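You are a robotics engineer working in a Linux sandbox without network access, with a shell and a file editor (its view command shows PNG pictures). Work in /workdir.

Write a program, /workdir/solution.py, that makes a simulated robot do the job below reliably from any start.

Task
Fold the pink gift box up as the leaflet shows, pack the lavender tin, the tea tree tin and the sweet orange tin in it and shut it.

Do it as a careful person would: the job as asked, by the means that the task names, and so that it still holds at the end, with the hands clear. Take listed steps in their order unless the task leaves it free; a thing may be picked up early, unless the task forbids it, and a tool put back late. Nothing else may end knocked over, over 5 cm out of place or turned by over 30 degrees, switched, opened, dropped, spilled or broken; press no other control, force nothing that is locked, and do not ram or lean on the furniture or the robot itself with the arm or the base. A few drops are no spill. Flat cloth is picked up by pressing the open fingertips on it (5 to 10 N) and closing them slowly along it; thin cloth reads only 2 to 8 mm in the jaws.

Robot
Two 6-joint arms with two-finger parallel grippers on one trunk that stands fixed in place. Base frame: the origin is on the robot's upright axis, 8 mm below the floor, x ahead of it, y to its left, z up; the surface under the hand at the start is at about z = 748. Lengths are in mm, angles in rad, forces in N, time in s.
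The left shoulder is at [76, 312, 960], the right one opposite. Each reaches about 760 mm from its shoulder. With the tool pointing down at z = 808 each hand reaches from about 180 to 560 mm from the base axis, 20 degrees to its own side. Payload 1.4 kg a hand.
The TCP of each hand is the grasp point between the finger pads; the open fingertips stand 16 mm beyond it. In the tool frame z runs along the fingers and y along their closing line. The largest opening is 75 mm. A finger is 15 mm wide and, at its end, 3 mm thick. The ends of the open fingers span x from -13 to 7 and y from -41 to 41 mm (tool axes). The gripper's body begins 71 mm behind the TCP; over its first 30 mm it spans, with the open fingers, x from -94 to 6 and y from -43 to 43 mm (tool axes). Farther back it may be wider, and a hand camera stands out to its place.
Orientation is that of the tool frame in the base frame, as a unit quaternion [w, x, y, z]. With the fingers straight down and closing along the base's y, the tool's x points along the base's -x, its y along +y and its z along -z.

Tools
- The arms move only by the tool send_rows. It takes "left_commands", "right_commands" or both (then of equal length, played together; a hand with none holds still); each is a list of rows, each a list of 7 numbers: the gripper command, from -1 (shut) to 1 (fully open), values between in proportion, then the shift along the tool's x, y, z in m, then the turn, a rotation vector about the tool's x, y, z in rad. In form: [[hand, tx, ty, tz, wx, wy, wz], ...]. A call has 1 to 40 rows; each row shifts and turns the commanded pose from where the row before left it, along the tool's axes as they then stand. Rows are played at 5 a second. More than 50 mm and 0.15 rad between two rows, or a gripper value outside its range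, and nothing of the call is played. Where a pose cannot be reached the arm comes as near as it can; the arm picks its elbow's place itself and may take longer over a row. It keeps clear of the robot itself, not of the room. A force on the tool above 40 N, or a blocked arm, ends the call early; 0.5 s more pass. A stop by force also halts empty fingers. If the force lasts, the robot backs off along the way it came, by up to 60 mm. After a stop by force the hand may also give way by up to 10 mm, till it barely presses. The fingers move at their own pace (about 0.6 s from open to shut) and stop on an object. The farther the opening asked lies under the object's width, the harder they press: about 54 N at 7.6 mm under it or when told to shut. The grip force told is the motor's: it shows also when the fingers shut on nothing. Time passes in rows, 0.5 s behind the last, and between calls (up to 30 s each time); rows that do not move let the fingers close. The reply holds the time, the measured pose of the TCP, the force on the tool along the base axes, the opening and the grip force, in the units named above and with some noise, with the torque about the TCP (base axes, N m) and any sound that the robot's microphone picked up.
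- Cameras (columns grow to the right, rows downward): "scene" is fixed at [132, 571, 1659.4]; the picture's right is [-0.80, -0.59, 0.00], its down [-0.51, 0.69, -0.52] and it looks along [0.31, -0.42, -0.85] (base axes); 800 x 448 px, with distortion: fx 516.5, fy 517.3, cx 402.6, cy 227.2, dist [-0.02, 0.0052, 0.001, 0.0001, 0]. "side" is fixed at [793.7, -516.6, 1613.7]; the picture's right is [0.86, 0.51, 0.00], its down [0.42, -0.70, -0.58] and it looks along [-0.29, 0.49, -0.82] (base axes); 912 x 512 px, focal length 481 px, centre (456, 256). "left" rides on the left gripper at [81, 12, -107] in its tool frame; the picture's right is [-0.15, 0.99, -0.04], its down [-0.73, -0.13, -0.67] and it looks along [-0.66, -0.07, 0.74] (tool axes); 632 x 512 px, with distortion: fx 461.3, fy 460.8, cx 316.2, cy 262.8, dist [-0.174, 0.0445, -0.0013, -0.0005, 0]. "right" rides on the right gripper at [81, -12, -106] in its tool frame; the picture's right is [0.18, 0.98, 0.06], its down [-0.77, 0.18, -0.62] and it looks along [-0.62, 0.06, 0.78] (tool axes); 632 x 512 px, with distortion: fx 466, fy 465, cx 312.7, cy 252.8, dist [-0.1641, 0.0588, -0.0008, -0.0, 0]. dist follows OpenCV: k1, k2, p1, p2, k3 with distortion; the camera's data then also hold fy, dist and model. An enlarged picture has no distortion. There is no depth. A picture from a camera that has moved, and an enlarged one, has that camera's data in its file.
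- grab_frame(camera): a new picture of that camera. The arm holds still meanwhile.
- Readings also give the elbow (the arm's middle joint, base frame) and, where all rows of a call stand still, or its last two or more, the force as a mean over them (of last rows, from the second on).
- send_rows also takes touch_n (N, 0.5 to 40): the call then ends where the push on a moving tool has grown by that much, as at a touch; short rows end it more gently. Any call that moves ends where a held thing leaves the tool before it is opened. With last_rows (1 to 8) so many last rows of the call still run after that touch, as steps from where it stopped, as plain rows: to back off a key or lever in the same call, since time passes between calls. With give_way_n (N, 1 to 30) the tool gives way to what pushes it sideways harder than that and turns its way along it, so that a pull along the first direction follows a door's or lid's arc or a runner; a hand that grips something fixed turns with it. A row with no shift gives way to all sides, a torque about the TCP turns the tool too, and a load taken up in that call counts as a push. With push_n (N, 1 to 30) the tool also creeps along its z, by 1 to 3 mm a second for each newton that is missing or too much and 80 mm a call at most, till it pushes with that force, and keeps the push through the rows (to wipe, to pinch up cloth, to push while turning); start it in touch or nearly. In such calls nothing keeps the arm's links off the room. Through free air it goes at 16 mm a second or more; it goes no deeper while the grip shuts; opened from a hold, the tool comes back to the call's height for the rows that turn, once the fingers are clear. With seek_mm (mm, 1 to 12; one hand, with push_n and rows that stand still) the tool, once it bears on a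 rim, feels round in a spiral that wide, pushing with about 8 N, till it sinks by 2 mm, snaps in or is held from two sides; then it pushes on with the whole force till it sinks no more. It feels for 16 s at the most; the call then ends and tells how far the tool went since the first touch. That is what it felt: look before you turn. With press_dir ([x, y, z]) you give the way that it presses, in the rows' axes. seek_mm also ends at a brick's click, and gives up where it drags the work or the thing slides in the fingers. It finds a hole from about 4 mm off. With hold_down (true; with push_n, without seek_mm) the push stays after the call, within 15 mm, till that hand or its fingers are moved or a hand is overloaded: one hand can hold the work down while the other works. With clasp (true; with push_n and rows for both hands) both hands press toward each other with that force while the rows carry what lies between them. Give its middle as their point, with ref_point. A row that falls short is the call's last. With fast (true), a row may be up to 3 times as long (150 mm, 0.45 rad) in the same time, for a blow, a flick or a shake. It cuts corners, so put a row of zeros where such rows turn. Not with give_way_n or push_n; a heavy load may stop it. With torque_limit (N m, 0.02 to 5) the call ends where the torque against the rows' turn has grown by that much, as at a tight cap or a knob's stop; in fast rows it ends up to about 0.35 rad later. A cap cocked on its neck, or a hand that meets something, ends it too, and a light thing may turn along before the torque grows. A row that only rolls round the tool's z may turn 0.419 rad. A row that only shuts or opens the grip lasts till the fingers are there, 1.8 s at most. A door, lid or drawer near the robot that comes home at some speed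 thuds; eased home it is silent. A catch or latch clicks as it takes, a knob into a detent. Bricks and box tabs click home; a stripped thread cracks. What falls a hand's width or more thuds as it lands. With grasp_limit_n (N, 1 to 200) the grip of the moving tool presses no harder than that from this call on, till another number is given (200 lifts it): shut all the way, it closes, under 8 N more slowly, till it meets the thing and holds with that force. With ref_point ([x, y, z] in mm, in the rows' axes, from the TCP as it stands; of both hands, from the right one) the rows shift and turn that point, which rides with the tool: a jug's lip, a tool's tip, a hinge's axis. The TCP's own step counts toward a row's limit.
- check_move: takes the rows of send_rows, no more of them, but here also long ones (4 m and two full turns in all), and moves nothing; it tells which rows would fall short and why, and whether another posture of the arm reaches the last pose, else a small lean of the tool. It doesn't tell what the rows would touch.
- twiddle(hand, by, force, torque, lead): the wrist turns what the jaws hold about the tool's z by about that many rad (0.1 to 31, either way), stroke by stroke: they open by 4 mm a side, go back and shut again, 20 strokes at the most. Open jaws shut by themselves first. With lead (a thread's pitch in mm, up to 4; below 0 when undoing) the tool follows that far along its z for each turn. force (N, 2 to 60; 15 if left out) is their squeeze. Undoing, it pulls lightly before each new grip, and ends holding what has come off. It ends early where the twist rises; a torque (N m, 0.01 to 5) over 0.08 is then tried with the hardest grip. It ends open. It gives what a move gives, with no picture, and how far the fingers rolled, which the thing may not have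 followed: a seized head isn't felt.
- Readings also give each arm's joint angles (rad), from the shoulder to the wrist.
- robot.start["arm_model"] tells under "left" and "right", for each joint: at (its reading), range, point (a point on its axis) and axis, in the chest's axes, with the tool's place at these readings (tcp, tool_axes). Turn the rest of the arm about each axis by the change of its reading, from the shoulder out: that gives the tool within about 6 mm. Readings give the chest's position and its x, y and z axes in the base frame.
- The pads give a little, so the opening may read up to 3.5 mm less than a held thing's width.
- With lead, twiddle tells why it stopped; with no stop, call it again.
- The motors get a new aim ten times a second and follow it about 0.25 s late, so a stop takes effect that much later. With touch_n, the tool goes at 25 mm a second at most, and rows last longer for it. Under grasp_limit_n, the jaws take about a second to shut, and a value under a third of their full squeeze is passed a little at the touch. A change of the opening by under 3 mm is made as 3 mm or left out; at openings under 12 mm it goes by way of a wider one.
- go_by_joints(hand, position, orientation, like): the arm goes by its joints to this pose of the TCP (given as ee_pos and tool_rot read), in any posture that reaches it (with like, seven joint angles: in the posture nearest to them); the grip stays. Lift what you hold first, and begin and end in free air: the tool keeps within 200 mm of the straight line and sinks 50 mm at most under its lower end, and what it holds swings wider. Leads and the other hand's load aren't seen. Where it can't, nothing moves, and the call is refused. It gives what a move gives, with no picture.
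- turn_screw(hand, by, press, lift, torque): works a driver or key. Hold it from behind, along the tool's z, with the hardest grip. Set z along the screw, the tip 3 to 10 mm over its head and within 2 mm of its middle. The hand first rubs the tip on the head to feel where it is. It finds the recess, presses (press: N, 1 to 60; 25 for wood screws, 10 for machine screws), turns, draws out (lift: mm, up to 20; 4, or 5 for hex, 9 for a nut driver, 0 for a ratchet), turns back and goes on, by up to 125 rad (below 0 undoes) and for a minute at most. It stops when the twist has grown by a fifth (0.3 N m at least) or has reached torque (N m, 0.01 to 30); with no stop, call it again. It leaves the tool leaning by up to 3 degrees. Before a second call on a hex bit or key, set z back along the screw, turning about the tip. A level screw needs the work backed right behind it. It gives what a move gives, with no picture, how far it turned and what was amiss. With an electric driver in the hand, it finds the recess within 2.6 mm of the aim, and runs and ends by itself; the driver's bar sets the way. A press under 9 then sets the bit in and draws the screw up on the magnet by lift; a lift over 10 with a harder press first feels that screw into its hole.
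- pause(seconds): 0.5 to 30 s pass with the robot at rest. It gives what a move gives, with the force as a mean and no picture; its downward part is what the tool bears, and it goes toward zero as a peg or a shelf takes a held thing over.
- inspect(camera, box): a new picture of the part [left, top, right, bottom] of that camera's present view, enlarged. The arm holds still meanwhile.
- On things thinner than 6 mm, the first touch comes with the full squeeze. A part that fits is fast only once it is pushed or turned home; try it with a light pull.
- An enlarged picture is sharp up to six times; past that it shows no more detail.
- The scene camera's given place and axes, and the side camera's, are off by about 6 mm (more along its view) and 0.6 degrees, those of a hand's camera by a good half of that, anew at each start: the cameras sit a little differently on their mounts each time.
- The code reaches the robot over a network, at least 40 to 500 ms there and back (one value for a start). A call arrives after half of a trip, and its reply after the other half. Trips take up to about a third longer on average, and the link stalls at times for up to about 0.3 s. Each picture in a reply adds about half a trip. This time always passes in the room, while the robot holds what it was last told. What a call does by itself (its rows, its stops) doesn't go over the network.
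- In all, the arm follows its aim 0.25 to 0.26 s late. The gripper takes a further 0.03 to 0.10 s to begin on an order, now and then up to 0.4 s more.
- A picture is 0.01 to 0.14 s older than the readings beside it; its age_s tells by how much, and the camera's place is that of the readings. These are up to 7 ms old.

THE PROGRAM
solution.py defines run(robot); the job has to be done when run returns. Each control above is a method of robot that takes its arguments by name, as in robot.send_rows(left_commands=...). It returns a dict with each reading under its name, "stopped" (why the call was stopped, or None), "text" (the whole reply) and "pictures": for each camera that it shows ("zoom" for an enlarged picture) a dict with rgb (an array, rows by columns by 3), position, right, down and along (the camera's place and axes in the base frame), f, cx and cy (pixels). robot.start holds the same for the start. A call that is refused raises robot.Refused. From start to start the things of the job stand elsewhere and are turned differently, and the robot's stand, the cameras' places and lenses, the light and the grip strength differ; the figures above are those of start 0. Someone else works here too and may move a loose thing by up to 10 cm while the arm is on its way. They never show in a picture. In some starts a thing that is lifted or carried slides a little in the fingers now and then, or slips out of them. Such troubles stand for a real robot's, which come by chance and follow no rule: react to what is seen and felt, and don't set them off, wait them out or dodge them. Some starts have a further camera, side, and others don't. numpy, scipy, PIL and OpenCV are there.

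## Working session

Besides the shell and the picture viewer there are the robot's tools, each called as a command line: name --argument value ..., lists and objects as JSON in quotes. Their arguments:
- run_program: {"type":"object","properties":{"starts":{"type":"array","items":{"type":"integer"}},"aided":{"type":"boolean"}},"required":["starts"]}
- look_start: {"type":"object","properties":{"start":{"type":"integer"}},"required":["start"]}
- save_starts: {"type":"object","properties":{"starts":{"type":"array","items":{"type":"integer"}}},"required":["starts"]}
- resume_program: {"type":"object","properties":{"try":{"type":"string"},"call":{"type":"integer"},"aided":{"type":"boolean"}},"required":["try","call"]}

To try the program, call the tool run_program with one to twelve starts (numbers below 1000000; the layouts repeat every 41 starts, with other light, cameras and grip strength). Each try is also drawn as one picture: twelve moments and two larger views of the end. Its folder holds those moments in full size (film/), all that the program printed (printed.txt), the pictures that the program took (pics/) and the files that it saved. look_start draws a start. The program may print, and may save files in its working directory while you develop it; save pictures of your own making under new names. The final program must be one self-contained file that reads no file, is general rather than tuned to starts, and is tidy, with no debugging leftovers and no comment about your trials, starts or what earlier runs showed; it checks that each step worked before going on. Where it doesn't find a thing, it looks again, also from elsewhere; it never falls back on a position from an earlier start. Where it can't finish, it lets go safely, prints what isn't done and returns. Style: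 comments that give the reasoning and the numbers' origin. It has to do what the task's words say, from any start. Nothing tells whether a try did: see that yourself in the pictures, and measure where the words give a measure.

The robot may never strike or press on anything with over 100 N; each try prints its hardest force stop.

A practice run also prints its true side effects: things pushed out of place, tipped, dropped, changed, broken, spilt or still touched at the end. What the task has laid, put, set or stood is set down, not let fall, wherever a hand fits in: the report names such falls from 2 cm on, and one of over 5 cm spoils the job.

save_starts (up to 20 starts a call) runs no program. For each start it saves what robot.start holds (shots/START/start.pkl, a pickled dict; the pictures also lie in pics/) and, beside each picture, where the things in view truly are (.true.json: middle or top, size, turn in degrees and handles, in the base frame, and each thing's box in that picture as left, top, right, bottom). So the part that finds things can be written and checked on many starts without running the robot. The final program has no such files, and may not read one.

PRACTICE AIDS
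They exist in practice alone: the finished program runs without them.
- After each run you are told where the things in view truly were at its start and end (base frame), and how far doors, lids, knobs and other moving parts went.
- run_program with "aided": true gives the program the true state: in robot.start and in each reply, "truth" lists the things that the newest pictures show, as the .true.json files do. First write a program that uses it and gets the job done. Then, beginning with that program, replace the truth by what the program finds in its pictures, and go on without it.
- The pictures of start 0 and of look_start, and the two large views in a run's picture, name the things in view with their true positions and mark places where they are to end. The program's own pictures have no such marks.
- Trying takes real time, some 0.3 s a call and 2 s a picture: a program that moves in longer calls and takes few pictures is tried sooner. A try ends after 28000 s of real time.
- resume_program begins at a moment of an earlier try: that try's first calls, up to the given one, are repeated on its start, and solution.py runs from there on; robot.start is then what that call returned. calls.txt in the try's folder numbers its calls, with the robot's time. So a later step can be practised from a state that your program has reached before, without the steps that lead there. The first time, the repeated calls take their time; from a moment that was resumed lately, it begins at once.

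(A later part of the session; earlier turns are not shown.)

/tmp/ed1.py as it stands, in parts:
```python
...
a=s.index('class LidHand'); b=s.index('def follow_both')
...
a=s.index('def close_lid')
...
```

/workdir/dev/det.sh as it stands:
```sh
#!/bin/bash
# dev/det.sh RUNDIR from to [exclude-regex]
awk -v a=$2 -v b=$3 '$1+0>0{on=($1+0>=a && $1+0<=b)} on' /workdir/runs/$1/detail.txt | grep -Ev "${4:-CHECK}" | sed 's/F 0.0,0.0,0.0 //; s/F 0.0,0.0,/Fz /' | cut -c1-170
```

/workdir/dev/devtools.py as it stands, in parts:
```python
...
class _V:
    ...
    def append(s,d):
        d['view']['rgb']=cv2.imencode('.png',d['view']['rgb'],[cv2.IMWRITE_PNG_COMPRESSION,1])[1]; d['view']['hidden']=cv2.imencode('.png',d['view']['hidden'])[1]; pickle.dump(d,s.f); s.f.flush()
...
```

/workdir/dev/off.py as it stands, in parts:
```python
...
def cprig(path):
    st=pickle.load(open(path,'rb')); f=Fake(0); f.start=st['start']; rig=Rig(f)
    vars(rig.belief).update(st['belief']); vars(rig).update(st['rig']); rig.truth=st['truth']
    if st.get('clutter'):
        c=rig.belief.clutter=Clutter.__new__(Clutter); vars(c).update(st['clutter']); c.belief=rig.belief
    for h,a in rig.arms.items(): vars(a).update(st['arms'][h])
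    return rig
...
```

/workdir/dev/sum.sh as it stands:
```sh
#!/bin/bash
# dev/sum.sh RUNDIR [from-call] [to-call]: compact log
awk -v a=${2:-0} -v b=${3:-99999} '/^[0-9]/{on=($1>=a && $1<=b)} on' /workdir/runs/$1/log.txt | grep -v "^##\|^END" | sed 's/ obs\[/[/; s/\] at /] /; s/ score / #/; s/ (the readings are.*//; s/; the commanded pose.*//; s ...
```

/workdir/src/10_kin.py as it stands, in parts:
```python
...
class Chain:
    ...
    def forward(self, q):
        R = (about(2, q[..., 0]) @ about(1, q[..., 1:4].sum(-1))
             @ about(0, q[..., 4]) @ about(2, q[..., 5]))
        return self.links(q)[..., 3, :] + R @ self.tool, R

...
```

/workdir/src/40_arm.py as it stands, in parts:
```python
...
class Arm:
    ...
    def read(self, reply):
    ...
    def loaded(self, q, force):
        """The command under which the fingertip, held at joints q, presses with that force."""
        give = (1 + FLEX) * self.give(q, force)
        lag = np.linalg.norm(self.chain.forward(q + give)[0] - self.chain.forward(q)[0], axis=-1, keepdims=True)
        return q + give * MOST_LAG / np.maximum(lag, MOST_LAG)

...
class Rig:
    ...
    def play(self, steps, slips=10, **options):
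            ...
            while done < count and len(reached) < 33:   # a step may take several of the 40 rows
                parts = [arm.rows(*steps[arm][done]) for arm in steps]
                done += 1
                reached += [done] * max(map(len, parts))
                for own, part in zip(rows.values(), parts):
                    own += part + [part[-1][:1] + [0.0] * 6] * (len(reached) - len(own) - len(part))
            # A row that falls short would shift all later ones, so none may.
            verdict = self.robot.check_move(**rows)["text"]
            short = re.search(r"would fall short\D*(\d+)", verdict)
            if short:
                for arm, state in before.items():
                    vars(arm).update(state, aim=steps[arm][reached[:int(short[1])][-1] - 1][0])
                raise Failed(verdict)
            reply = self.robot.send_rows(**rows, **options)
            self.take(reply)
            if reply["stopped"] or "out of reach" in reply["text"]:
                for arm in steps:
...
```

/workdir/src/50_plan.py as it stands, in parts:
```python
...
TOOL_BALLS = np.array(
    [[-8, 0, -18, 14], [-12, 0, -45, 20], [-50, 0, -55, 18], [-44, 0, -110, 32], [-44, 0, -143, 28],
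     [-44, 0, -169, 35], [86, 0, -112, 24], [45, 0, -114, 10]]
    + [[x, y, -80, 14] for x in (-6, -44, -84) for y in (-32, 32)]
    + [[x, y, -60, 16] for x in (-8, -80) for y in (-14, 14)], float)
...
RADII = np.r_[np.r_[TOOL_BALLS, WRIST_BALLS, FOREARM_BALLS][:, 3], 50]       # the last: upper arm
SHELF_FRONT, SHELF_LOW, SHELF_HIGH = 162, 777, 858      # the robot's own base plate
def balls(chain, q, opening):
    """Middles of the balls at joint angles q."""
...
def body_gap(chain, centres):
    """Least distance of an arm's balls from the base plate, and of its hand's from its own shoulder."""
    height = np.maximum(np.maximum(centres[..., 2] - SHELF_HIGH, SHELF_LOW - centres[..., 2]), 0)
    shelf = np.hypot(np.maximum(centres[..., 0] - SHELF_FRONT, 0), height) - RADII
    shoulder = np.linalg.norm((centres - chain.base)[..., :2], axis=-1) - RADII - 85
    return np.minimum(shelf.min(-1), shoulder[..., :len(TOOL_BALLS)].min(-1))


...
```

```bash
cd /workdir && dev/det.sh 099_start2 686 750 | cut -c1-150; echo; dev/det.sh 099_start2 775 812 | cut -c1-150;  echo; dev/det.sh 099_start2 850 890 | cut -c1-150
```

```text
687 roll l 20,-48,13 err -6.4,0.7,7.9 F 0.0,2.0,-4.1 |8| open 27.5 2.1 top=98 inner=57
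689 roll l 20,-48,11 err -6.3,0.8,5.5 F 0.0,2.0,-5.3 |6| open 27.5 2.7 inner=58
691 roll l 20,-47,10 err -6.3,1.0,4.5 F 0.0,2.0,-6.1 |7| open 27.5 3.3 
693 roll l 20,-47,7.7 err -5.9,1.3,2.2 F 0.0,2.0,-6.8 |8| open 27.9 3.9 inner=59
695 follow l 22,-55,6.2 err -3.6,3.5,0.6 F 0.0,2.0,0.0 |5| open 8.5 37.8 top=70 inner=110
697 follow l 22,-55,6.2 err -3.6,3.5,0.6 F 0.0,2.0,0.0 |5| open 8.5 38.3 
699 roll_front l 22,-55,6.2 err -3.6,3.5,0.6 F 0.0,2.0,0.0 |5| open 8.5 37.6 
701 roll_front l 18,-56,9.4 err -3.9,-1.5,3.2 F 0.0,-2.4,-12 |15| open 8.5 37.9 
703 roll_front l 19,-57,9.1 err -3.1,-2.3,2.9 F 0.0,-3.6,-18 |20| open 8.5 38.2 
705 roll_front l 19,-58,8.0 err -3.5,-3.0,2.8 F -0.0,-4.4,-22 |26| open 8.5 37.8 
707 roll_front l 18,-57,8.7 err -3.9,-2.3,4.5 F -0.0,-5.0,-25 |25| open 8.5 37.8 
709 roll_front l 18,-56,8.6 err -4.2,-1.6,5.4 F 0.0,-5.4,-27 |26| open 8.5 37.8 top=71
711 roll_front l 18,-56,8.5 err -4.4,-1.5,6.3 F -0.0,-5.8,-29 |25| open 8.5 38.2 
713 roll_front l 21,-57,5.3 err 2.6,-0.2,-3.2 |10| open 8.5 38.1 inner=109
715 roll_front l 18,-69,5.2 err -0.1,1.8,-3.3 |6| top=70
717 rise l 18,-71,109 err 0.1,0.1,-4.5 |5| inner=108
721 let_go r -4.9,21,2.8 err 0.9,-1.2,0.4 |3| 
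evidence [69, -761, -777, -783]
  732 1115s obs[9] at 392,-223,162 e(2,-1,-5,0) front=89 top=77/70^98 inner=103/108 fe-=90^101
733 PRESS_FRONT score 22
736 glance r -0.2,-0.2,0.0
738 sink r -50,-57,62 err -0.2,-1.3,-1.2 |2| 
740 land r -49,-57,51 err 0.8,-1.1,0.5 Fz -2.5 |8| 
742 land r -49,-57,52 err 0.7,-1.3,0.9 Fz -5.0 |10| inner=107
744 hold r -49,-58,52 err 0.2,-0.7,0.1 Fz -14 |17| 
746 press_front r -49,-58,52 err 0.5,-0.5,0.1 Fz -24 |26| top=71
748 let_go r -48,-58,51 err 1.2,-0.4,-0.4 |5| top=70
evidence [85, -356]

776 sink l 24,-60,18 err -1.9,-2.3,1.6 |1| open 26.5 0.1 
778 follow l 31,-48,4.6 err 4.6,0.2,-0.9 F 0.0,2.0,-2.0 |5| open 29.2 0.0 
780 follow l 31,-48,4.6 err 4.6,0.2,-0.9 F 0.0,2.0,-2.0 |4| open 29.2 0.1 
782 follow l 32,-55,4.7 err 5.8,3.0,-0.8 F 0.0,2.0,0.0 |4| open 8.5 37.4 top=69 inner=111
784 follow l 32,-55,4.7 err 5.8,3.0,-0.8 F 0.0,2.0,0.0 |4| open 8.5 37.4 
786 roll_front l 32,-55,4.7 err 5.8,3.0,-0.8 F 0.0,2.0,0.0 |3| open 8.5 37.4 
788 roll_front l 28,-58,8.2 err -4.0,-2.9,3.4 F 0.0,-2.4,-12 |10| open 8.5 37.3 
790 roll_front l 28,-59,8.3 err -3.8,-3.9,3.6 F 0.0,-3.6,-18 |17| open 8.5 37.2 
792 roll_front l 27,-59,8.8 err -4.6,-3.8,5.1 F -0.0,-4.4,-22 |23| open 8.5 37.1 
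794 roll_front l 27,-59,7.4 err -4.4,-4.1,4.7 F -0.0,-5.0,-25 |26| open 8.5 37.7 
796 roll_front l 28,-60,5.3 err -4.1,-4.3,3.5 F 0.0,-5.4,-27 |26| open 8.5 37.3 top=70 inner=110
798 roll_front l 27,-59,6.0 err -4.5,-3.7,5.2 F 0.0,-5.8,-29 |26| open 8.5 37.2 
800 roll_front l 29,-59,4.5 err 1.6,0.0,-1.5 |7| open 8.5 37.7 
802 roll_front l 27,-71,4.8 err -0.1,3.2,-1.2 |5| inner=108
808 let_go r 5.1,17,4.3 err 0.6,-0.7,0.7 |2| box=[390, -222, 747],162,t0
810 rise r 3.9,17,115 err -0.8,-0.2,1.2 |2| front=53 top=54 inner=66 s-=89 fe+=88 fe-=87
evidence [-63, 16, 43, -124]

850 follow l 28,-54,21 err 1.7,-2.3,-4.0 F -0.0,2.2,-4.2 |7| open 19.4 0.9 top=77 inner=86
852 follow l 28,-53,19 err 2.0,-0.9,0.3 F 0.0,2.8,-2.2 |4| open 19.7 2.1 front=90
854 follow l 26,-49,9.1 err 0.2,-0.5,3.6 F 0.0,2.0,-2.0 |5| open 29.2 1.1 top=73 inner=82
856 follow l 26,-49,9.2 err 0.2,-0.5,3.7 F 0.0,2.0,-2.0 |5| open 29.2 1.9 
858 follow l 27,-56,8.1 err 1.2,2.0,2.6 F 0.0,2.0,0.0 |3| open 8.5 40.0 box=[390, -223, 747],162,t0 top=69 inner=111
860 follow l 27,-56,8.1 err 1.2,2.0,2.6 F 0.0,2.0,0.0 |3| open 8.5 39.7 
862 roll_front l 27,-56,8.1 err 1.2,2.0,2.6 F 0.0,2.0,0.0 |4| open 8.5 40.2 
864 roll_front l 23,-59,12 err -4.3,-2.8,3.5 F 0.0,-2.4,-12 |9| open 8.5 40.0 inner=112
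866 roll_front l 21,-59,14 err -5.7,-2.4,5.4 F -0.0,-3.6,-18 |18| open 8.5 40.1 inner=111
868 roll_front l 22,-60,13 err -4.9,-3.2,5.5 F -0.0,-4.4,-22 |23| open 8.5 40.0 
870 roll_front l 22,-60,12 err -5.2,-3.1,6.1 F 0.0,-5.0,-25 |24| open 8.5 39.7 
872 roll_front l 23,-60,9.2 err -4.4,-3.4,4.1 F 0.0,-5.4,-27 |25| open 8.5 40.3 
874 roll_front l 22,-59,10 err -5.0,-3.0,5.9 F 0.0,-5.8,-29 |26| open 8.5 39.9 
876 roll_front l 24,-60,7.5 err 1.5,-0.5,-2.5 |10| open 8.5 39.0 
878 roll_front l 23,-74,6.2 err 0.9,0.0,-3.8 |9| top=70 inner=106
884 let_go r -2.2,18,2.7 err 1.4,-1.6,0.1 |4| box=[390, -222, 747],162,t0
evidence [107, -531, -3, -612]
```

```bash
cd /workdir && cat > dev/pinches.py <<'E'
import re,sys,glob
for d in sorted(sum((glob.glob(f'/workdir/runs/{a}*') for a in sys.argv[1:]),[])):
    st={}; out=[]; last=''
    for l in open(d+'/detail.txt'):
        if 'obs[' in l: continue
        for k,v in re.findall(r' (top|inner|front)=(-?\d+)',l): st[k]=int(v)
        if 'ROLL_FRONT' in l: out.append(l.split()[0]); n=0
        if 'PRESS_FRONT' in l: out[-1]+=' P'
        if 'click' in l and out: out[-1]+=' CLICK'
        m=re.match(r'\d+ roll_front (.) (\S+) err \S+ F \S+?,(\S+?),(\S+) \|(\d+)\| open (\S+) (\S+)',l)
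        if m and float(m[6])<14:
            if n==0: out[-1]+=f" {m[1]} at {m[2]} o{m[6]} sq{m[7]} {st['top']}/{st['inner']}"; z0=float(m[2].split(',')[2]); f0=0
            elif -float(m[4])>f0: f0=-float(m[4]); out[-1]+=f" {f0:.0f}:{float(m[2].split(',')[2])-z0:.0f},{st['top']}/{st['inner']}" if f0>20 else ''
            n+=1
    print(d[-7:].lstrip('_star'),*out[:4],sep='\n ' if len(out)>1 else ' ')
E
python3 dev/pinches.py 099 098 | cut -c1-170
```

```text
10 627 l at 29,-57,10 o9.0 sq17.1 70/110 CLICK 22:3,80/100 P
17
 714 l at 43,-31,43 o6.0 sq0.1 2/2 22:5,2/-1 25:6,2/-3 27:6,2/-6 29:5,2/-9
 822 l at 70,-66,3.1 o5.7 sq0.0 6/6 22:0,6/6 25:1,6/6 27:2,6/6 29:-1,6/6 CLICK CLICK CLICK
19 646 l at -12,-56,3.6 o8.9 sq15.3 69/111 22:-2,74/106 25:-4,75/105 27:-7,75/105 29:-7,75/105 P CLICK
2 632 l at -18,-55,5.1 o8.8 sq18.8 69/111 22:4,73/107 25:4,74/106 27:2,74/106 29:2,74/106 P CLICK
3 603 l at -43,-57,6.9 o8.7 sq17.8 73/108 CLICK 22:-1,81/100 P
4 581 l at -19,-56,12 o8.8 sq19.0 71/110 22:0,78/102 CLICK 25:0,80/100 P
41 659 l at 54,-57,8.3 o9.0 sq14.6 70/110 CLICK P
42 687 l at 54,-58,12 o9.0 sq17.5 71/109 CLICK 22:-1,80/100 P
48 592 l at -12,-58,5.0 o9.0 sq13.8 70/110 22:1,74/106 25:2,74/106 27:-1,75/106 29:-1,75/105 P CLICK
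53
 543 l at 19,-58,54 o5.9 sq0.0 57/12 22:-43,63/16 25:-50,74/19 27:-50,73/19 29:-50,73/19
 653 l at -52,-60,24 o6.3 sq0.6 4/4 22:1,14/6 25:0,14/6 27:0,16/6 29:-5,16/6
 733 l at -56,-56,13 o9.0 sq14.9 70/110 CLICK 22:0,81/100 P
6 578 l at 21,-57,9.9 o9.0 sq19.9 72/108 22:1,78/102 CLICK 25:0,81/100 P
9
 746 l at 14,-24,42 o5.9 sq0.0 34/21 22:5,38/20 25:6,39/20 27:7,39/20 29:8,39/19 P
 938 l at -15,-31,40 o6.2 sq0.2 35/21 22:2,39/19 25:2,41/17 27:-3,42/15 29:-3,43/15
 1030 l at -16,-30,36 o7.8 sq13.9 47/32 22:3,40/20 25:0,42/18 27:-2,43/16 29:-2,43/16
 1132 l at 24,-26,40 o5.9 sq0.0 34/20 22:2,34/20 25:1,34/20 27:-3,34/19 29:-3,35/18
10 590 l at -13,-53,9.2 o9.0 sq17.0 70/110 CLICK 22:3,80/100 P
14
 612 l at 26,-57,5.5 o8.7 sq19.8 71/110 22:1,80/100 25:-3,80/100 27:-4,81/100 29:-4,81/99 P
 747 l at 61,-57,4.5 o8.7 sq23.3 91/89 22:2,91/89 25:-2,91/89 27:-3,91/89 29:-3,91/89 P
 838 l at 63,-57,4.8 o8.7 sq22.9 92/89 22:2,92/89 25:-3,92/89 27:-3,92/89 29:-4,92/89 P
17
 715 l at 57,-54,9.1 o9.0 sq14.1 68/112 22:1,80/100 25:3,80/100 27:3,80/100 29:4,80/100 P
 884 r at -53,-55,7.6 o9.0 sq19.7 91/90 22:0,91/90 25:-0,91/90 27:-0,91/90 29:-2,91/90 P
 983 r at -52,-55,7.6 o9.1 sq15.3 91/89 22:0,91/89 25:-1,91/89 27:-3,91/89 29:-3,91/89 P
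18 600 l at 19,-57,3.6 o8.9 sq14.9 71/109 CLICK P
2
 619 l at 22,-55,6.2 o8.5 sq37.6 70/110 22:2,70/110 25:2,70/110 27:2,71/110 29:2,71/110 P
 760 l at 32,-55,4.7 o8.5 sq37.4 69/111 22:4,69/111 25:3,69/111 27:1,70/110 29:1,70/110
 822 l at 27,-56,8.1 o8.5 sq40.2 69/111 22:5,69/111 25:4,69/111 27:1,69/111 29:2,69/111 P
49 585 l at 55,-57,12 o8.8 sq20.2 71/110 CLICK 22:3,81/99 P
5 530 l at 54,-56,13 o8.8 sq32.1 70/110 22:-1,71/109 25:-1,72/108 27:-4,74/106 29:-6,76/105 P CLICK
52 534 l at -13,-56,9.6 o9.0 sq18.6 70/110 22:-0,78/102 CLICK 25:-1,80/100 P
53
 653 l at 19,-53,49 o5.7 sq0.1 78/12 22:-45,77/16 25:-44,76/16 27:-44,77/16 29:-44,77/16
 767 l at 18,-60,22 o6.7 sq2.7 9/3 22:1,20/6 25:0,21/6 27:-1,22/6 29:-5,22/6
 851 l at 17,-55,9.4 o9.0 sq14.7 70/110 CLICK P
54 629 l at 21,-56,14 o9.0 sq14.6 70/110 CLICK 22:-1,80/100 P
7
9 656 l at 63,-56,9.5 o8.9 sq19.3 70/110 22:2,73/107 CLICK 25:-0,80/100 P
```

```bash
cd /workdir && grep -c . runs/099_start14/calls.txt; grep -i "heard\|click" runs/099_start14/calls.txt | head -3;  sed -n 690,693p runs/099_start14/calls.txt | cut -c1-200; grep -h "heard" runs/099_start*/log.txt | sed 's/.*heard/heard/' | sort | uniq -c; grep -n "heard" runs/099_start14/log.txt runs/099_start17/log.txt; dev/det.sh 099_start14 676 700 | cut -c1-130; dev/sum.sh 099_start17 690 1200 | cut -c1-200
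```

```text
1574
690 1087.7 s send_rows
691 1087.8 s check_move
692 1088.8 s send_rows
693 1089.0 s check_move
      8 heard: click, click
676 follow l 25,-48,21 err -2.2,0.1,13 F 0.0,2.0,-2.0 |5| open 28.9 1.7 
678 roll l 24,-48,15 err -2.3,0.0,8.1 F 0.0,2.0,-4.0 |7| open 28.9 2.4 inner=52
680 roll l 25,-48,5.6 err -1.9,0.3,-1.6 F 0.0,2.0,-5.2 |6| open 29.3 2.7 top=98 inner=57
682 follow l 26,-57,5.3 err -0.6,1.1,-1.9 F 0.0,2.0,0.0 |3| open 8.4 47.2 top=70 inner=110 s-=88
684 follow l 26,-57,5.5 err -0.5,1.3,-1.7 F 0.0,2.0,0.0 |2| open 8.4 46.6 
686 roll_front l 26,-57,5.5 err -0.5,1.3,-1.7 F 0.0,2.0,0.0 |3| open 8.7 19.8 top=71
688 roll_front l 24,-58,7.1 err -2.2,-0.4,1.6 F 0.0,-2.4,-12 |11| open 8.7 19.2 inner=109
690 roll_front l 24,-58,6.2 err -1.8,-1.3,0.7 F 0.0,-3.6,-18 |20| open 8.7 22.0 top=76 inner=104 s-=89
692 roll_front l 24,-58,6.1 err -1.9,-1.0,1.7 F 0.0,-4.4,-22 |24| open 8.7 22.0 top=80 inner=100
694 roll_front l 25,-59,2.7 err -1.5,-2.1,-0.7 F 0.0,-5.0,-25 |25| open 8.7 22.1 
696 roll_front l 25,-59,1.0 err -1.1,-2.2,-1.5 F 0.0,-5.4,-27 |27| open 8.7 22.3 top=81
698 roll_front l 25,-59,1.1 err -1.2,-2.0,-0.3 F 0.0,-5.8,-29 |29| open 8.7 22.6 inner=99
700 roll_front l 24,-59,2.8 err -0.9,0.4,1.6 |5| open 8.7 21.8 

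696 CARRY 365,-315,138 () #22 [4] 363,-316,138
715 ROLL_FRONT #-3 [11] 365,-315,139 front=89 top=77/80^98 inner=103/99^112 s-=90 fe+=90^110
831 PRESS_FRONT #22 [9] 365,-316,139 top=90/92 inner=90/87
858 CARRY 335,-240,158 () #24 [11] 337,-239,158
884 ROLL_FRONT #10 [11] 337,-241,157 top=77/90 inner=103/90
954 PRESS_FRONT #22 [9] 338,-241,157 top=90 inner=90/88
983 ROLL_FRONT #9 [11] 338,-242,156 top=77/90 inner=103/89
1051 PRESS_FRONT #22 [9] 338,-243,156 top=90 inner=90/88
1080 CARRY 345,-225,186 () #24 [4] 346,-225,186
1099 RAISE_PANEL w+ 156 0 #15 [20] 351,-219,189 w+=26^64
1142 RAISE_PANEL w+ 156 0 #17 [11] 348,-220,189 w+=89^155
1174 CARRY 335,-225,182 () #24 [4] 334,-224,182
1195 RAISE_PANEL w- 156 0 #11 [9] 318,-213,178 w-=24^60
```

```bash
cd /workdir && dev/det.sh 099_start53 682 742 | cut -c1-125; dev/sum.sh 099_start53 600 1800 | grep -v "RAISE_PANEL [wf]" | cut -c1-220; cd dev; python3 rolls.py 099 | cut -c1-150
```

```text
683 follow l 19,-99,78 err -1.4,0.8,-0.9 |4| front=56 top=12 inner=13 fe+=88 fe-=87
685 follow l 21,-128,54 err 0.9,1.7,-2.3 |2| front=47 top=11 inner=12
687 follow l 19,-122,41 err -1.3,1.3,0.1 |4| open 21.0 0.0 
689 follow l 19,-102,56 err -1.4,3.0,1.1 F -0.0,1.0,0.3 |4| open 21.0 0.0 front=61
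691 follow l 17,-73,65 err -3.0,8.3,3.3 F -0.0,3.0,-0.4 |3| open 21.0 0.1 front=85 top=12 fe+=89 fe-=89
693 follow l 17,-63,64 err -2.9,6.4,2.2 F 0.0,3.8,-1.3 |5| open 21.0 0.1 front=90 top=16 inner=14 fe+=90 fe-=90
695 follow l 17,-57,61 err -3.4,8.7,0.8 F -0.0,5.4,-8.0 |8| open 21.0 0.8 front=91 top=25 inner=22
697 follow l 16,-51,55 err -3.7,11,-2.7 F 0.0,7.2,-14 |12| open 21.4 2.6 top=45 inner=26 fe+=92 fe-=92
699 follow l 16,-51,55 err -3.7,11,-2.2 F 0.0,8.4,-18 |17| open 21.4 3.2 
701 follow l 17,-51,55 err -3.5,11,-2.8 F 0.0,7.2,-14 |14| open 21.4 2.4 
703 follow l 18,-51,57 err -2.0,14,-3.2 F 0.0,5.7,-9.0 |7| open 21.0 0.8 top=44 inner=22
705 follow l 17,-52,56 err -3.0,1.7,4.3 F -0.0,2.6,-3.0 |8| open 21.0 0.1 
707 follow l 17,-50,54 err -3.5,3.9,10 F -0.0,0.5,-11 |16| open 21.4 2.7 top=48 inner=23 fe+=91
709 follow l 17,-49,53 err -3.0,4.2,17 F 0.0,0.2,-13 |19| open 21.2 1.7 top=54 fe+=92 fe-=93
711 follow l 18,-49,50 err -2.5,3.5,22 F -0.0,0.7,-10 |18| open 21.4 2.3 top=68 s-=87 fe+=93 fe-=94
713 follow l 18,-50,47 err -2.1,2.9,26 F 0.0,2.1,-5.0 |16| open 21.4 2.4 top=75 s-=88
715 follow l 18,-47,46 err -2.2,2.0,37 F 0.0,2.0,-2.0 |15| open 28.8 0.1 inner=21 fe-=93
717 follow l 18,-47,46 err -2.2,2.0,37 F 0.0,2.0,-2.0 |16| open 28.8 0.0 
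719 roll l 18,-47,46 err -2.2,2.0,37 F 0.0,2.0,-4.5 |18| open 28.8 0.3 
721 roll l 18,-46,46 err -2.1,2.3,37 F 0.0,2.0,-7.0 |20| open 28.8 0.4 
723 roll l 18,-46,47 err -2.0,2.4,38 F 0.0,2.0,-9.5 |22| open 28.8 0.0 
725 roll l 18,-46,47 err -1.8,2.7,38 F 0.0,2.0,-12 |25| open 28.8 0.2 top=76
727 roll l 18,-46,47 err -1.9,2.9,38 F 0.0,2.0,-14 |28| open 28.8 0.1 
729 follow l 19,-53,49 err -1.0,6.0,40 F 0.0,2.0,0.0 |12| inner=11 s-=89 fe+=92 fe-=92
731 follow l 19,-52,49 err -0.9,6.1,40 F 0.0,2.0,0.0 |11| 
733 roll_front l 19,-53,49 err -1.1,5.2,40 F 0.0,2.0,0.0 |10| open 5.7 0.1 top=78 inner=12
735 roll_front l 19,-83,49 err -0.3,-29,-0.3 F -0.0,-2.4,-12 |10| open 5.7 0.1 front=54 top=82 inner=13 fe+=88 fe-=87
737 roll_front l 23,-113,11 err 4.1,-59,-38 F 0.0,-3.6,-18 |7| open 5.9 0.1 front=47 top=66 inner=15
739 roll_front l 23,-120,4.2 err 3.5,-67,-44 F -0.0,-4.4,-22 |8| open 5.7 0.0 front=36 top=77 inner=16
741 roll_front l 23,-122,4.5 err 4.4,-68,-43 F -0.0,-5.0,-25 |11| open 5.9 0.0 top=76

614 RAISE_PANEL inner 50 0 #16 [18] 385,-128,182 top=0/8 inner=20/9 fe-=83
653 ROLL_FRONT #21 [9] 386,-128,182 front=50/52^91 top=50/46^82 inner=10/12^27 fe-=87
767 ROLL_FRONT #20 [11] 386,-128,182 top=50/23 inner=-19/7
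851 ROLL_FRONT #21  !! 891 row 1 (left hand): the held thing left the tool  !! 915 heard: click, click [9] 386,-132,182 front=89 top=77/80^98 inner=103/99^110 fe+=90 fe-=90
939 PRESS_FRONT #22 [13] 386,-132,182 top=90 inner=90 [4] 386,-132,182
1008 CARRY 385,-120,182 () #25 [8] 385,-119,181
1208 LIFT_BACK #18 [15] 378,-92,178 back=15^24
1260 RAISE_BACK #10 [15] 378,-92,178 back=43 [4] 378,-92,178
1315 CARRY 385,-150,182 () #25 [6] 385,-148,182
1336 PACK_TIN lavender tin True #8 [8] 384,-147,182
1375 PACK_TIN lavender tin True #13 [4] 384,-147,182
1411 PACK_TIN tea tree tin True #10  !! 1422 row 6 (left hand): the held thing left the tool TROUBLE row 6 (left hand): the held thing left the tool [6] 385,-147,182
1442 PACK_TIN tea tree tin True #10 [6] 385,-147,182
1475 PACK_TIN tea tree tin True #15 [4] 384,-147,182
1511 CARRY 385,-120,174 () #25 [8] 384,-122,174 top=90/86 inner=90/93
1534 PACK_TIN sweet orange tin True #9  !! 1549 row 7 (left hand): the held thing left the tool TROUBLE row 7 (left hand): the held thing left the tool [6] 384,-122,174
1571 CARRY 385,-150,174 () #25 [4] 386,-150,174
1590 PACK_TIN sweet orange tin True #9 TROUBLE the sweet orange tin is not where it was [ 'pack_tin'] [6] 387,-149,174
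1617 PACK_TIN sweet orange tin True #6 TROUBLE the sweet orange tin is not where it was [ 'pack_tin'] [6] 386,-149,174
1642 PACK_TIN sweet orange tin False #5 [6] 386,-149,174 [4] 386,-149,174
1686 CLOSE_LID #20 [11] 386,-148,174 back=87 lid=91/93 flap=88^116 w+=90/92 UNDONE []
10 590 s 91,88>89,89 i4 |18: -53,53 t67 i14 e101,98 |13: -53,40 t99 i23 e90,92 => 90,80,99
14
 612 s 88,87>89,87 i12 |18: -51,53 t57 i28 e107,98 |13: -52,38 t99 i33 e93,93 => 90,81,98
 747 s 88,87>90,89 i87
 838 s 88,87>90,89 i87
17
 715 s 93,89>90,89 i23 |18: -63,58 t27 i36 e109,109 |13: -62,55 t39 i32 e110,110 => 90,80,99
 884 s 93,89>90,90 i88
 983 s 93,89>90,90 i88
18 600 s 88,87>90,88 i10 |18: -50,56 t39 i27 e93,92 |13: -48,53 t48 i24 e93,94 => 90,80,99
2
 619 s 88,89>90,89 i21 |18: -60,54 t55 i35 e114,101 |13: -53,52 t58 i42 e105,98 => 90,70,108
 760 s 88,89>90,90 i107
 822 s 88,89>90,89 i66
49 585 s 87,88>88,88 i2 |18: -52,52 t63 i13 e97,98 |13: -52,41 t99 i20 e93,93 => 90,81,98
5 530 s 90,87>90,88 i14 |18: -51,52 t45 i34 e103,96 |13: -51,39 t86 i35 e94,94 => 90,78,101
52 534 s 90,87>90,88 i15 |18: -54,52 t51 i33 e110,98 |13: -51,48 t64 i35 e102,98 => 90,80,99
53
 653 s 88,89>89,89 i9 |18: -51,55 t45 i26 e92,92 |13: -49,53 t54 i23 e92,93 => 52,46,12
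 767 s 88,89>89,89 i12 |13: -89,12 t34 i9 e88,87 => 52,23,7
 851 s 88,89>89,88 i7 |18: -52,45 t82 i18 e91,91 |13: -53,40 t98 i24 e90,90 => 90,80,99
54 629 s 90,87>90,88 i26 |18: -53,50 t38 i53 e109,96 |13: -54,18 t96 i63 e90,90 => 90,80,99
7
9 656 s 90,89>89,88 i26 |18: -57,53 t41 i46 e113,97 |13: -55,51 t50 i46 e107,97 => 90,80,99
```

```bash
cd /workdir && grep -h -o "TROUBLE.*robot's body.*" runs/09[589]*/log.txt | sed -E "s/no clear.*\[.attempt/[/; s/'(attempt|perform|spy)',//g; s/TROUBLE//; s/would fall short//; s/the arm would meet the robot's body//" | cut -c1-170; dev/det.sh 099_start2 953 975 | cut -c1-140; dev/det.sh 099_start2 994 1014 | cut -c1-140; sed -n 60,135p src/60_fold.py
```

```text
 right hand : row 4 (row 4: ; short by 3.0 mm and 0.035 rad; no clear posture reaches the last pose from here; it does with the tool turned by [0.14, -0.052, 0.227] rad a
 right hand : row 32, 33 (row 32: ; short by 4.0 mm and 0.035 rad; no clear posture reaches the last pose from here; it does with the tool turned by [0.157, 0.0, 0.209] r
 right hand : row 32, 33 (row 32: ; short by 3.0 mm and 0.035 rad; no clear posture reaches the last pose from here; it does with the tool turned by [0.175, -0.017, 0.192
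 right hand : row 1 (row 1: ; short by 3.0 mm and 0.035 rad; no clear posture reaches the last pose from here; it does with the tool turned by [0.192, 0.035, 0.175] rad a
 right hand : row 5, 6, 7, 8 (row 5: ; short by 6.0 mm and 0.052 rad; no clear posture reaches the last pose from here; it does with the tool turned by [0.157, 0.035, 0.2
 right hand : row 3 (row 3: ; short by 4.0 mm and 0.017 rad; [',    'raise_panel', 'pry', 'move', 'play', 'play']
 right hand : row 3 (row 3: ; short by 5.0 mm and 0.017 rad; [',    'raise_panel', 'pry', 'move', 'play', 'play']
  953 1402s obs[9] at 385,-143,177 e(3,-1,-5,0) front=53 top=50/54 inner=69/64 fe-=90/87
953 RAISE_PANEL w+ 156 0 score 13
956 glance r 0.1,-0.3,0.0
958 sink r 105,172,11 err 5.5,-0.2,-1.0 |3| 
960 land r 104,172,-0.6 err 4.0,-0.2,-0.7 Fz -2.5 |6| 
962 land r 104,172,-0.8 err 4.0,-0.4,-0.9 Fz -5.0 |10| 
963 pry r 104,172,-0.7 err -0.4,-0.0,0.1 Fz -5.0 |10| 
TROUBLE right hand would fall short: row 3 (row 3: the arm would meet the robot's body; short by 4.0 mm and 0.017 rad; no clear posture reac
965 lift_off l 95,-532,239 err 1.3,1.8,0.6 |1| 
967 lift_off l 95,-532,239 err 1.3,1.8,0.6 |2| 
969 lift_off r 104,172,-0.7 err 0.7,0.5,0.1 |5| 
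971 lift_off r 104,172,-0.7 err 0.7,0.5,0.0 |6| 
evidence [5]
evidence [138]
994 RAISE_PANEL w+ 156 0 score 12
997 glance r 0.2,-0.2,0.0
999 sink r 104,175,10 err 4.1,1.3,-0.9 |2| 
1001 land r 102,176,0.3 err 2.8,1.5,1.2 Fz -2.5 |6| 
1003 land r 102,174,0.1 err 2.7,0.1,1.0 Fz -5.0 |9| 
1005 pry r 103,175,-0.8 err 0.8,0.7,-0.9 Fz -24 |24| 
1007 pry r 100,175,0.1 err 0.4,0.9,-0.1 F -5.5,-0.0,-24 |24| open 70.4 9.5 fe+=87
1009 pry r 72,175,8.2 err -14,1.2,-11 F -5.5,-0.0,-22 |23| open 12.2 0.0 box=[381, -141, 747],177,t0
1010 1477s == dwell box=[381, -141, 747],177,t0 front=53 top=54 inner=64 s+=90 s-=89 fe+=87 fe-=87 be+=87 be-=87
1012 pry r 106,177,10 err 1.9,1.5,0.9 |4| 
evidence [11]
        for lean in leans:
            crease = heel * np.exp(-1j * (lean - LEVEL))
            span = crease.real + np.sqrt(max(self.depth ** 2 - (edge.imag - crease.imag) ** 2, 0))
            poses.append(self.heeled(lean, span))
        return poses

    def room(self):
        """Room for prying, to the robot's own limits and to the card that already stands."""
        tips, axes = map(np.array, zip(*self.stroke([LEAN / 2, LEAN]) + [self.heeled(LEAN, 15)]))
        belief = self.arm.belief
        card = belief.card([name for name in NAMES if name not in carried(self.name)])
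        card = card[card[:, 2] > belief.table() + 12]
        room = leeway(self.arm, tips, axes, -PRESS * Z, [FULL_OPENING] * 3 + [15])[0].min()
        if len(card):
            room = min([room] + [2 * hand_gap(card, *self.heeled(lean, opening), opening) for lean, opening
                                 in ((LEVEL, FULL_OPENING), (LEAN, FULL_OPENING), (LEAN, 20))])
        return room


def pry(rig, hand, angle, inward):
    """Raise a panel's edge: no finger fits under flat card, so friction has to lift it.

    The inner finger presses the neighbouring panel down, the outer one squeezes the cut edge,
    and the hand tips inward. It pushes `inward` so that the inner finger's friction holds the blank still.
    """
    arm = hand.arm
    tip, axes = hand.stroke([])[0]
    sink(rig, arm, tip + 12 * Z, axes)
    land(rig, arm, tip, axes)
    miss = arm.pose()[0] - tip
    poses = [(tip + miss, axes) for tip, axes in hand.stroke(np.linspace(LEVEL, LEAN, 9))[1:]]
    arm.bearing = -28 * hand.outer          # leaves an eighth of the push on the outer finger
    rig.move(arm, [arm.goal] * 3, np.outer([0.5, 0.75, 1], -PRESS * Z))
    arm.grip = min(hand.heel * np.sin(angle) / np.sin(angle - LEAN + LEVEL), 38)
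    rig.move(arm, arm.line(poses[:1] * 4), hand.force(inward, PRESS), grasp_limit_n=13)
    arm.bearing = -42 * hand.outer          # beyond the inner finger, to lift with the outer one
    rig.move(arm, arm.line(poses[1:], 10), hand.force(inward, PRESS - 2))
    rig.wait(5)                             # a crease takes its set within seconds
    S(rig, "dwell")  # DEV
    # Open and come upright about the inner fingertip, which would drag the card if it moved.
    openings = np.r_[np.linspace(arm.opening, FULL_OPENING, 5)[1:], [FULL_OPENING] * 5]
    leans = np.r_[[LEAN] * 3, np.linspace(LEAN, rad(8), 6)]
    miss = arm.pose()[0] - hand.heeled(LEAN, arm.opening)[0]
    tips, axes = zip(*map(hand.heeled, leans, openings))
    arm.bearing = -33 * hand.outer
    rig.move(arm, arm.joints(tips + miss, axes)[0], np.outer([15] + [10] * 6 + [5, 0], -Z), openings)
    arm.bearing = 0.0


# Where along each crease its panel has a straight edge to squeeze.
PRY_SPOTS = {"side": (0, -20, 20), "inner": (20, -20), "wing": (180, 172, 190), "flap": (0, -30, 30)}


def raise_panel(rig, name, angle, misses=0):
    """One stroke towards folding a panel over to that angle; from flat it gets to about 60 degrees."""
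    belief = rig.belief
    hands = [Straddle(*choice) for choice in itertools.product(
        rig.arms.values(), [name], PRY_SPOTS[name.strip("+-")], (1, -1), rad([0, -10, 10]))]
    scores = [worth(hand.room()) - 30 * abs(hand.upright[2, 0])
              - 0.08 * np.linalg.norm(np.abs(hand.origin) - np.abs(hands[0].origin)) for hand in hands]
    yield max(scores)
    hand = hands[np.argmax(scores)]
    park(rig, rig.other(hand.arm))
    come_over(rig, hand.arm, *hand.stroke([])[0], FULL_OPENING)
    glance(rig, hand.arm)
    belief.doubt(carried(name), 20)
    belief.doubt(["front", "top"] if name == "inner" else [], 3)
    pry(rig, hand, angle, (5.5, 4.3, 6.7)[misses % 3])      # the arm's level force is only known to 1 or 2 N
    belief.expect(name, min(sprung(angle), 2.5 * belief.angles()[name] + rad(25)), 25)
    belief.nudged(5.0)
    rise(rig, hand.arm)


def grid(xs, ys):
    """Spots on the inner face of the flat blank."""
    return np.array([[x, y, SKIN] for x in xs for y in ys], float)
```

```bash
cd /workdir/dev && cat > t52.py <<'E'
from off import *
import re
for d in sorted(glob.glob('/workdir/runs/09[589]*')):
    L=open(d+'/log.txt').read().split('\n'); cps=[int(l.split()[0]) for l in open(d+'/cps.txt')]
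    for i,l in enumerate(L):
        if "robot's body" in l and 'TROUBLE' in l:
            head=[x for x in L[:i] if x[:1].isdigit()][-1]; n=int(head.split()[0]); cp=min(c for c in cps if c>n)
            rig=cprig(f'{d}/cp_{cp}.pkl'); a=rig.right
            if not a.shunned: print(d[-12:],head,'no aim'); continue
            q=a.shunned[-1]; F=-24*Z*('PANEL' in head); c=a.loaded(q,F); p,R=a.chain.forward(c); cen=balls(a.chain,c,75.*('PANEL' in head))
            height = np.maximum(np.maximum(cen[..., 2] - SHELF_HIGH, SHELF_LOW - cen[..., 2]), 0)
            sh = np.hypot(np.maximum(cen[..., 0] - SHELF_FRONT, 0), height) - RADII; k=sh.argmin()
            print(d[-11:],head[:28],'q',c.round(2).tolist(),'p',p.round(),'x',R[:,0].round(1),'z',R[:,2].round(2),'ball',k,cen[k].round(),round(sh[k]),'gap',round(body_gap(a.chain,cen)))
E
python3 t52.py
```

```text
098_start10 278 FOLD_EAR fe+ score 14 q [1.76, 0.12, 2.32, 1.21, 0.89, -0.8] p [ 178. -123.  954.] x [ 0.5 -0.2  0.8] z [ 0.82 -0.16 -0.55] ball 17 [  85. -107.  919.] 45 gap 45
/098_start2 285 FOLD_EAR fe+ score 14 q [1.73, 0.1, 2.26, 1.24, 0.84, -1.07] p [ 180. -105.  960.] x [ 0.6 -0.   0.8] z [ 0.78 -0.17 -0.6 ] ball 16 [ 88. -77. 931.] 57 gap 57
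098_start42 289 FOLD_EAR fe+ score 11 q [1.72, -0.07, 2.38, 0.9, 0.85, -1.3] p [181. -79. 951.] x [ 0.7 -0.1  0.7] z [ 0.75  0.06 -0.65] ball 17 [ 83. -88. 929.] 55 gap 55
098_start42 512 FOLD_EAR be+ score 18 q [1.7, 0.09, 2.17, 1.21, 0.72, -1.32] p [173. -77. 954.] x [0.7 0.1 0.7] z [ 0.68 -0.15 -0.71] ball 16 [ 75. -59. 940.] 66 gap 66
/099_start2 280 FOLD_EAR fe+ score 14 q [1.74, 0.11, 2.25, 1.25, 0.84, -1.07] p [ 177. -101.  961.] x [ 0.6 -0.   0.8] z [ 0.79 -0.17 -0.6 ] ball 16 [ 84. -74. 931.] 57 gap 57
/099_start2 953 RAISE_PANEL w+ 156 0 sco q [0.19, 0.25, 2.68, 0.23, -0.11, -1.38] p [ 247. -291.  746.] x [-0.  -1.  -0.1] z [-0.03  0.1  -0.99] ball 15 [ 197. -289.  808.] 19 gap 19
/099_start2 1035 RAISE_PANEL w+ 156 1 sc q [0.19, 0.24, 2.69, 0.22, -0.1, -1.38] p [ 245. -290.  746.] x [ 0.  -1.  -0.1] z [-0.03  0.1  -0.99] ball 17 [ 195. -217.  814.] 17 gap 17
```

```bash
cd /workdir/dev && cat > t53.py <<'E'
from off import *
rig=cprig('/workdir/runs/099_start2/cp_994.pkl')
def feats(ch,Q):
    cen=balls(ch,Q,0.); sh=(np.linalg.norm((cen-ch.base)[...,:2],axis=-1)-RADII)[:,len(TOOL_BALLS):len(TOOL_BALLS)+5]
    trunk=(np.linalg.norm(cen[...,:2],axis=-1)-RADII).min(1)
    return sh,trunk
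for h in('right','left'):
    Q=np.array([m[7] for d in glob.glob('/workdir/runs/09[4589]*') for m in pickle.load(open(d+'/moves.pkl','rb')) if m[2]==h and len(m)>7]); ch=rig.arms[h].chain
    sh,tr=feats(ch,Q); print(h,len(Q),'elbow',np.sort(Q[:,2])[-40::4].round(2),'az',Q[:,0].min().round(2),Q[:,0].max().round(2))
    print(' sh',np.sort(sh.min(1))[:60:5].round(),' trunk',np.sort(tr)[:60:5].round())
    for k in np.argsort(sh.min(1))[:30:6]: print('   ',Q[k].round(2),sh[k].round())
F=np.array([[1.76, 0.12, 2.32, 1.21, 0.89, -0.8],[1.72, -0.07, 2.38, 0.9, 0.85, -1.3],[1.7, 0.09, 2.17, 1.21, 0.72, -1.32],[0.19, 0.25, 2.68, 0.23, -0.11, -1.38]])
print(*feats(rig.right.chain,F))
E
python3 t53.py
```

```text
right 14966 elbow [2.75 2.76 2.77 2.77 2.78 2.79 2.81 2.81 2.81 2.83] az -1.67 1.76
 sh [-56. -56. -55. -55. -55. -55. -54. -54. -54. -54. -54. -54.]  trunk [-22.  -1.  15.  22.  25.  30.  34.  35.  38.  41.  44.  46.]
    [-1.02 -0.27  2.44  1.03 -0.87  1.73] [203. 200. 134.  -4. -56.]
    [ 0.19 -0.27  2.48  0.87  0.02  1.94] [207. 200. 130.  -2. -55.]
    [-0.17 -0.2   1.92  1.2  -0.56  1.84] [254. 241. 167. -21. -55.]
    [-0.08 -0.19  1.9   1.21 -0.5   1.6 ] [256. 243. 170. -23. -55.]
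    [ 1.24 -0.23  2.19  1.12  0.78 -1.91] [235. 228. 158. -13. -55.]
left 7949 elbow [2.45 2.46 2.47 2.47 2.48 2.48 2.49 2.5  2.51 2.53] az -1.44 1.1
 sh [-54. -52. -50. -49. -47. -46. -44. -43. -42. -41. -41. -41.]  trunk [ 53.  73.  82.  85.  89.  97.  98.  99. 101. 101. 101. 102.]
    [ 0.35 -0.08  1.78  1.28 -0.06  0.  ] [283. 272. 200. -54. -25.]
    [ 0.36 -0.09  1.78  1.28 -0.07  0.  ] [281. 270. 197. -52. -27.]
    [-0.89 -0.09  1.92  1.3  -0.49  1.41] [271. 266. 197. -50. -22.]
    [ 0.34 -0.1   1.8   1.25 -0.04 -0.06] [278. 267. 194. -48. -31.]
    [ 0.22 -0.18  2.04  1.27  0.64 -1.74] [246. 241. 173. -26. -46.]
[[234.17 250.83 203.61  -2.4   51.45]
 [240.02 237.68 171.9  -52.47  -0.96]
 [266.35 274.94 219.35 -10.28  40.09]
 [216.12 211.83 144.41  31.31  85.4 ]] [-24.11 -25.07 -25.25 263.39]
```

```bash
cd /workdir/dev && cat > t54.py <<'E'
from off import *
rig=cprig('/workdir/runs/099_start2/cp_994.pkl'); ch=rig.right.chain; out=[]
for d in glob.glob('/workdir/runs/09[4589]*'):
  for m in pickle.load(open(d+'/moves.pkl','rb')):
    if m[2]=='right' and m[1]=='pry' and m[6][2]<-23.5 and abs(m[6][0])<.1:
        cen=balls(ch,m[7],75.); height = np.maximum(np.maximum(cen[..., 2] - SHELF_HIGH, SHELF_LOW - cen[..., 2]), 0)
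        sh = np.hypot(np.maximum(cen[..., 0] - SHELF_FRONT, 0), height) - RADII; k=sh.argmin(); p,R=ch.forward(m[7])
        out.append((round(sh[k]),d[-11:],m[0],int(k),cen[k].round().tolist(),p.round().tolist(),R[:,0].round(1).tolist(),R[:,2].round(2).tolist()))
for o in sorted(out)[:12]: print(*o)
E
python3 t54.py
```

```text
0 098_start10 767 14 [178.0, -366.0, 802.0] [215.0, -358.0, 732.0] [-0.1, 1.0, -0.1] [-0.2, -0.08, -0.98]
1 /098_start3 741 15 [179.0, -297.0, 811.0] [218.0, -298.0, 742.0] [-0.0, -1.0, -0.1] [-0.18, 0.12, -0.98]
1 /099_start2 1128 17 [179.0, -229.0, 814.0] [222.0, -303.0, 740.0] [0.0, -1.0, -0.1] [-0.13, 0.1, -0.99]
1 /099_start9 823 17 [179.0, -198.0, 804.0] [222.0, -270.0, 728.0] [0.0, -1.0, -0.1] [-0.2, 0.07, -0.98]
2 /098_start2 801 17 [180.0, -222.0, 813.0] [224.0, -295.0, 740.0] [0.0, -1.0, -0.1] [-0.13, 0.09, -0.99]
2 095_start16 190 14 [180.0, -214.0, 796.0] [216.0, -208.0, 725.0] [-0.2, 1.0, -0.1] [-0.2, -0.16, -0.97]
2 098_start19 211 14 [180.0, -196.0, 795.0] [214.0, -195.0, 723.0] [-0.1, 1.0, -0.2] [-0.25, -0.17, -0.95]
2 098_start53 916 15 [180.0, -266.0, 816.0] [215.0, -277.0, 746.0] [-0.1, -1.0, -0.0] [-0.23, 0.03, -0.97]
2 099_start17 1112 14 [180.0, -428.0, 800.0] [224.0, -418.0, 734.0] [-0.1, 1.0, -0.0] [-0.11, -0.05, -0.99]
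2 099_start54 798 15 [180.0, -294.0, 804.0] [221.0, -296.0, 736.0] [-0.1, -1.0, -0.1] [-0.16, 0.14, -0.98]
3 094_start14 205 14 [181.0, -202.0, 805.0] [218.0, -202.0, 735.0] [-0.1, 1.0, -0.2] [-0.21, -0.18, -0.96]
3 094_start17 245 15 [181.0, -248.0, 808.0] [216.0, -270.0, 740.0] [-0.4, -0.9, -0.0] [-0.13, 0.1, -0.99]
```

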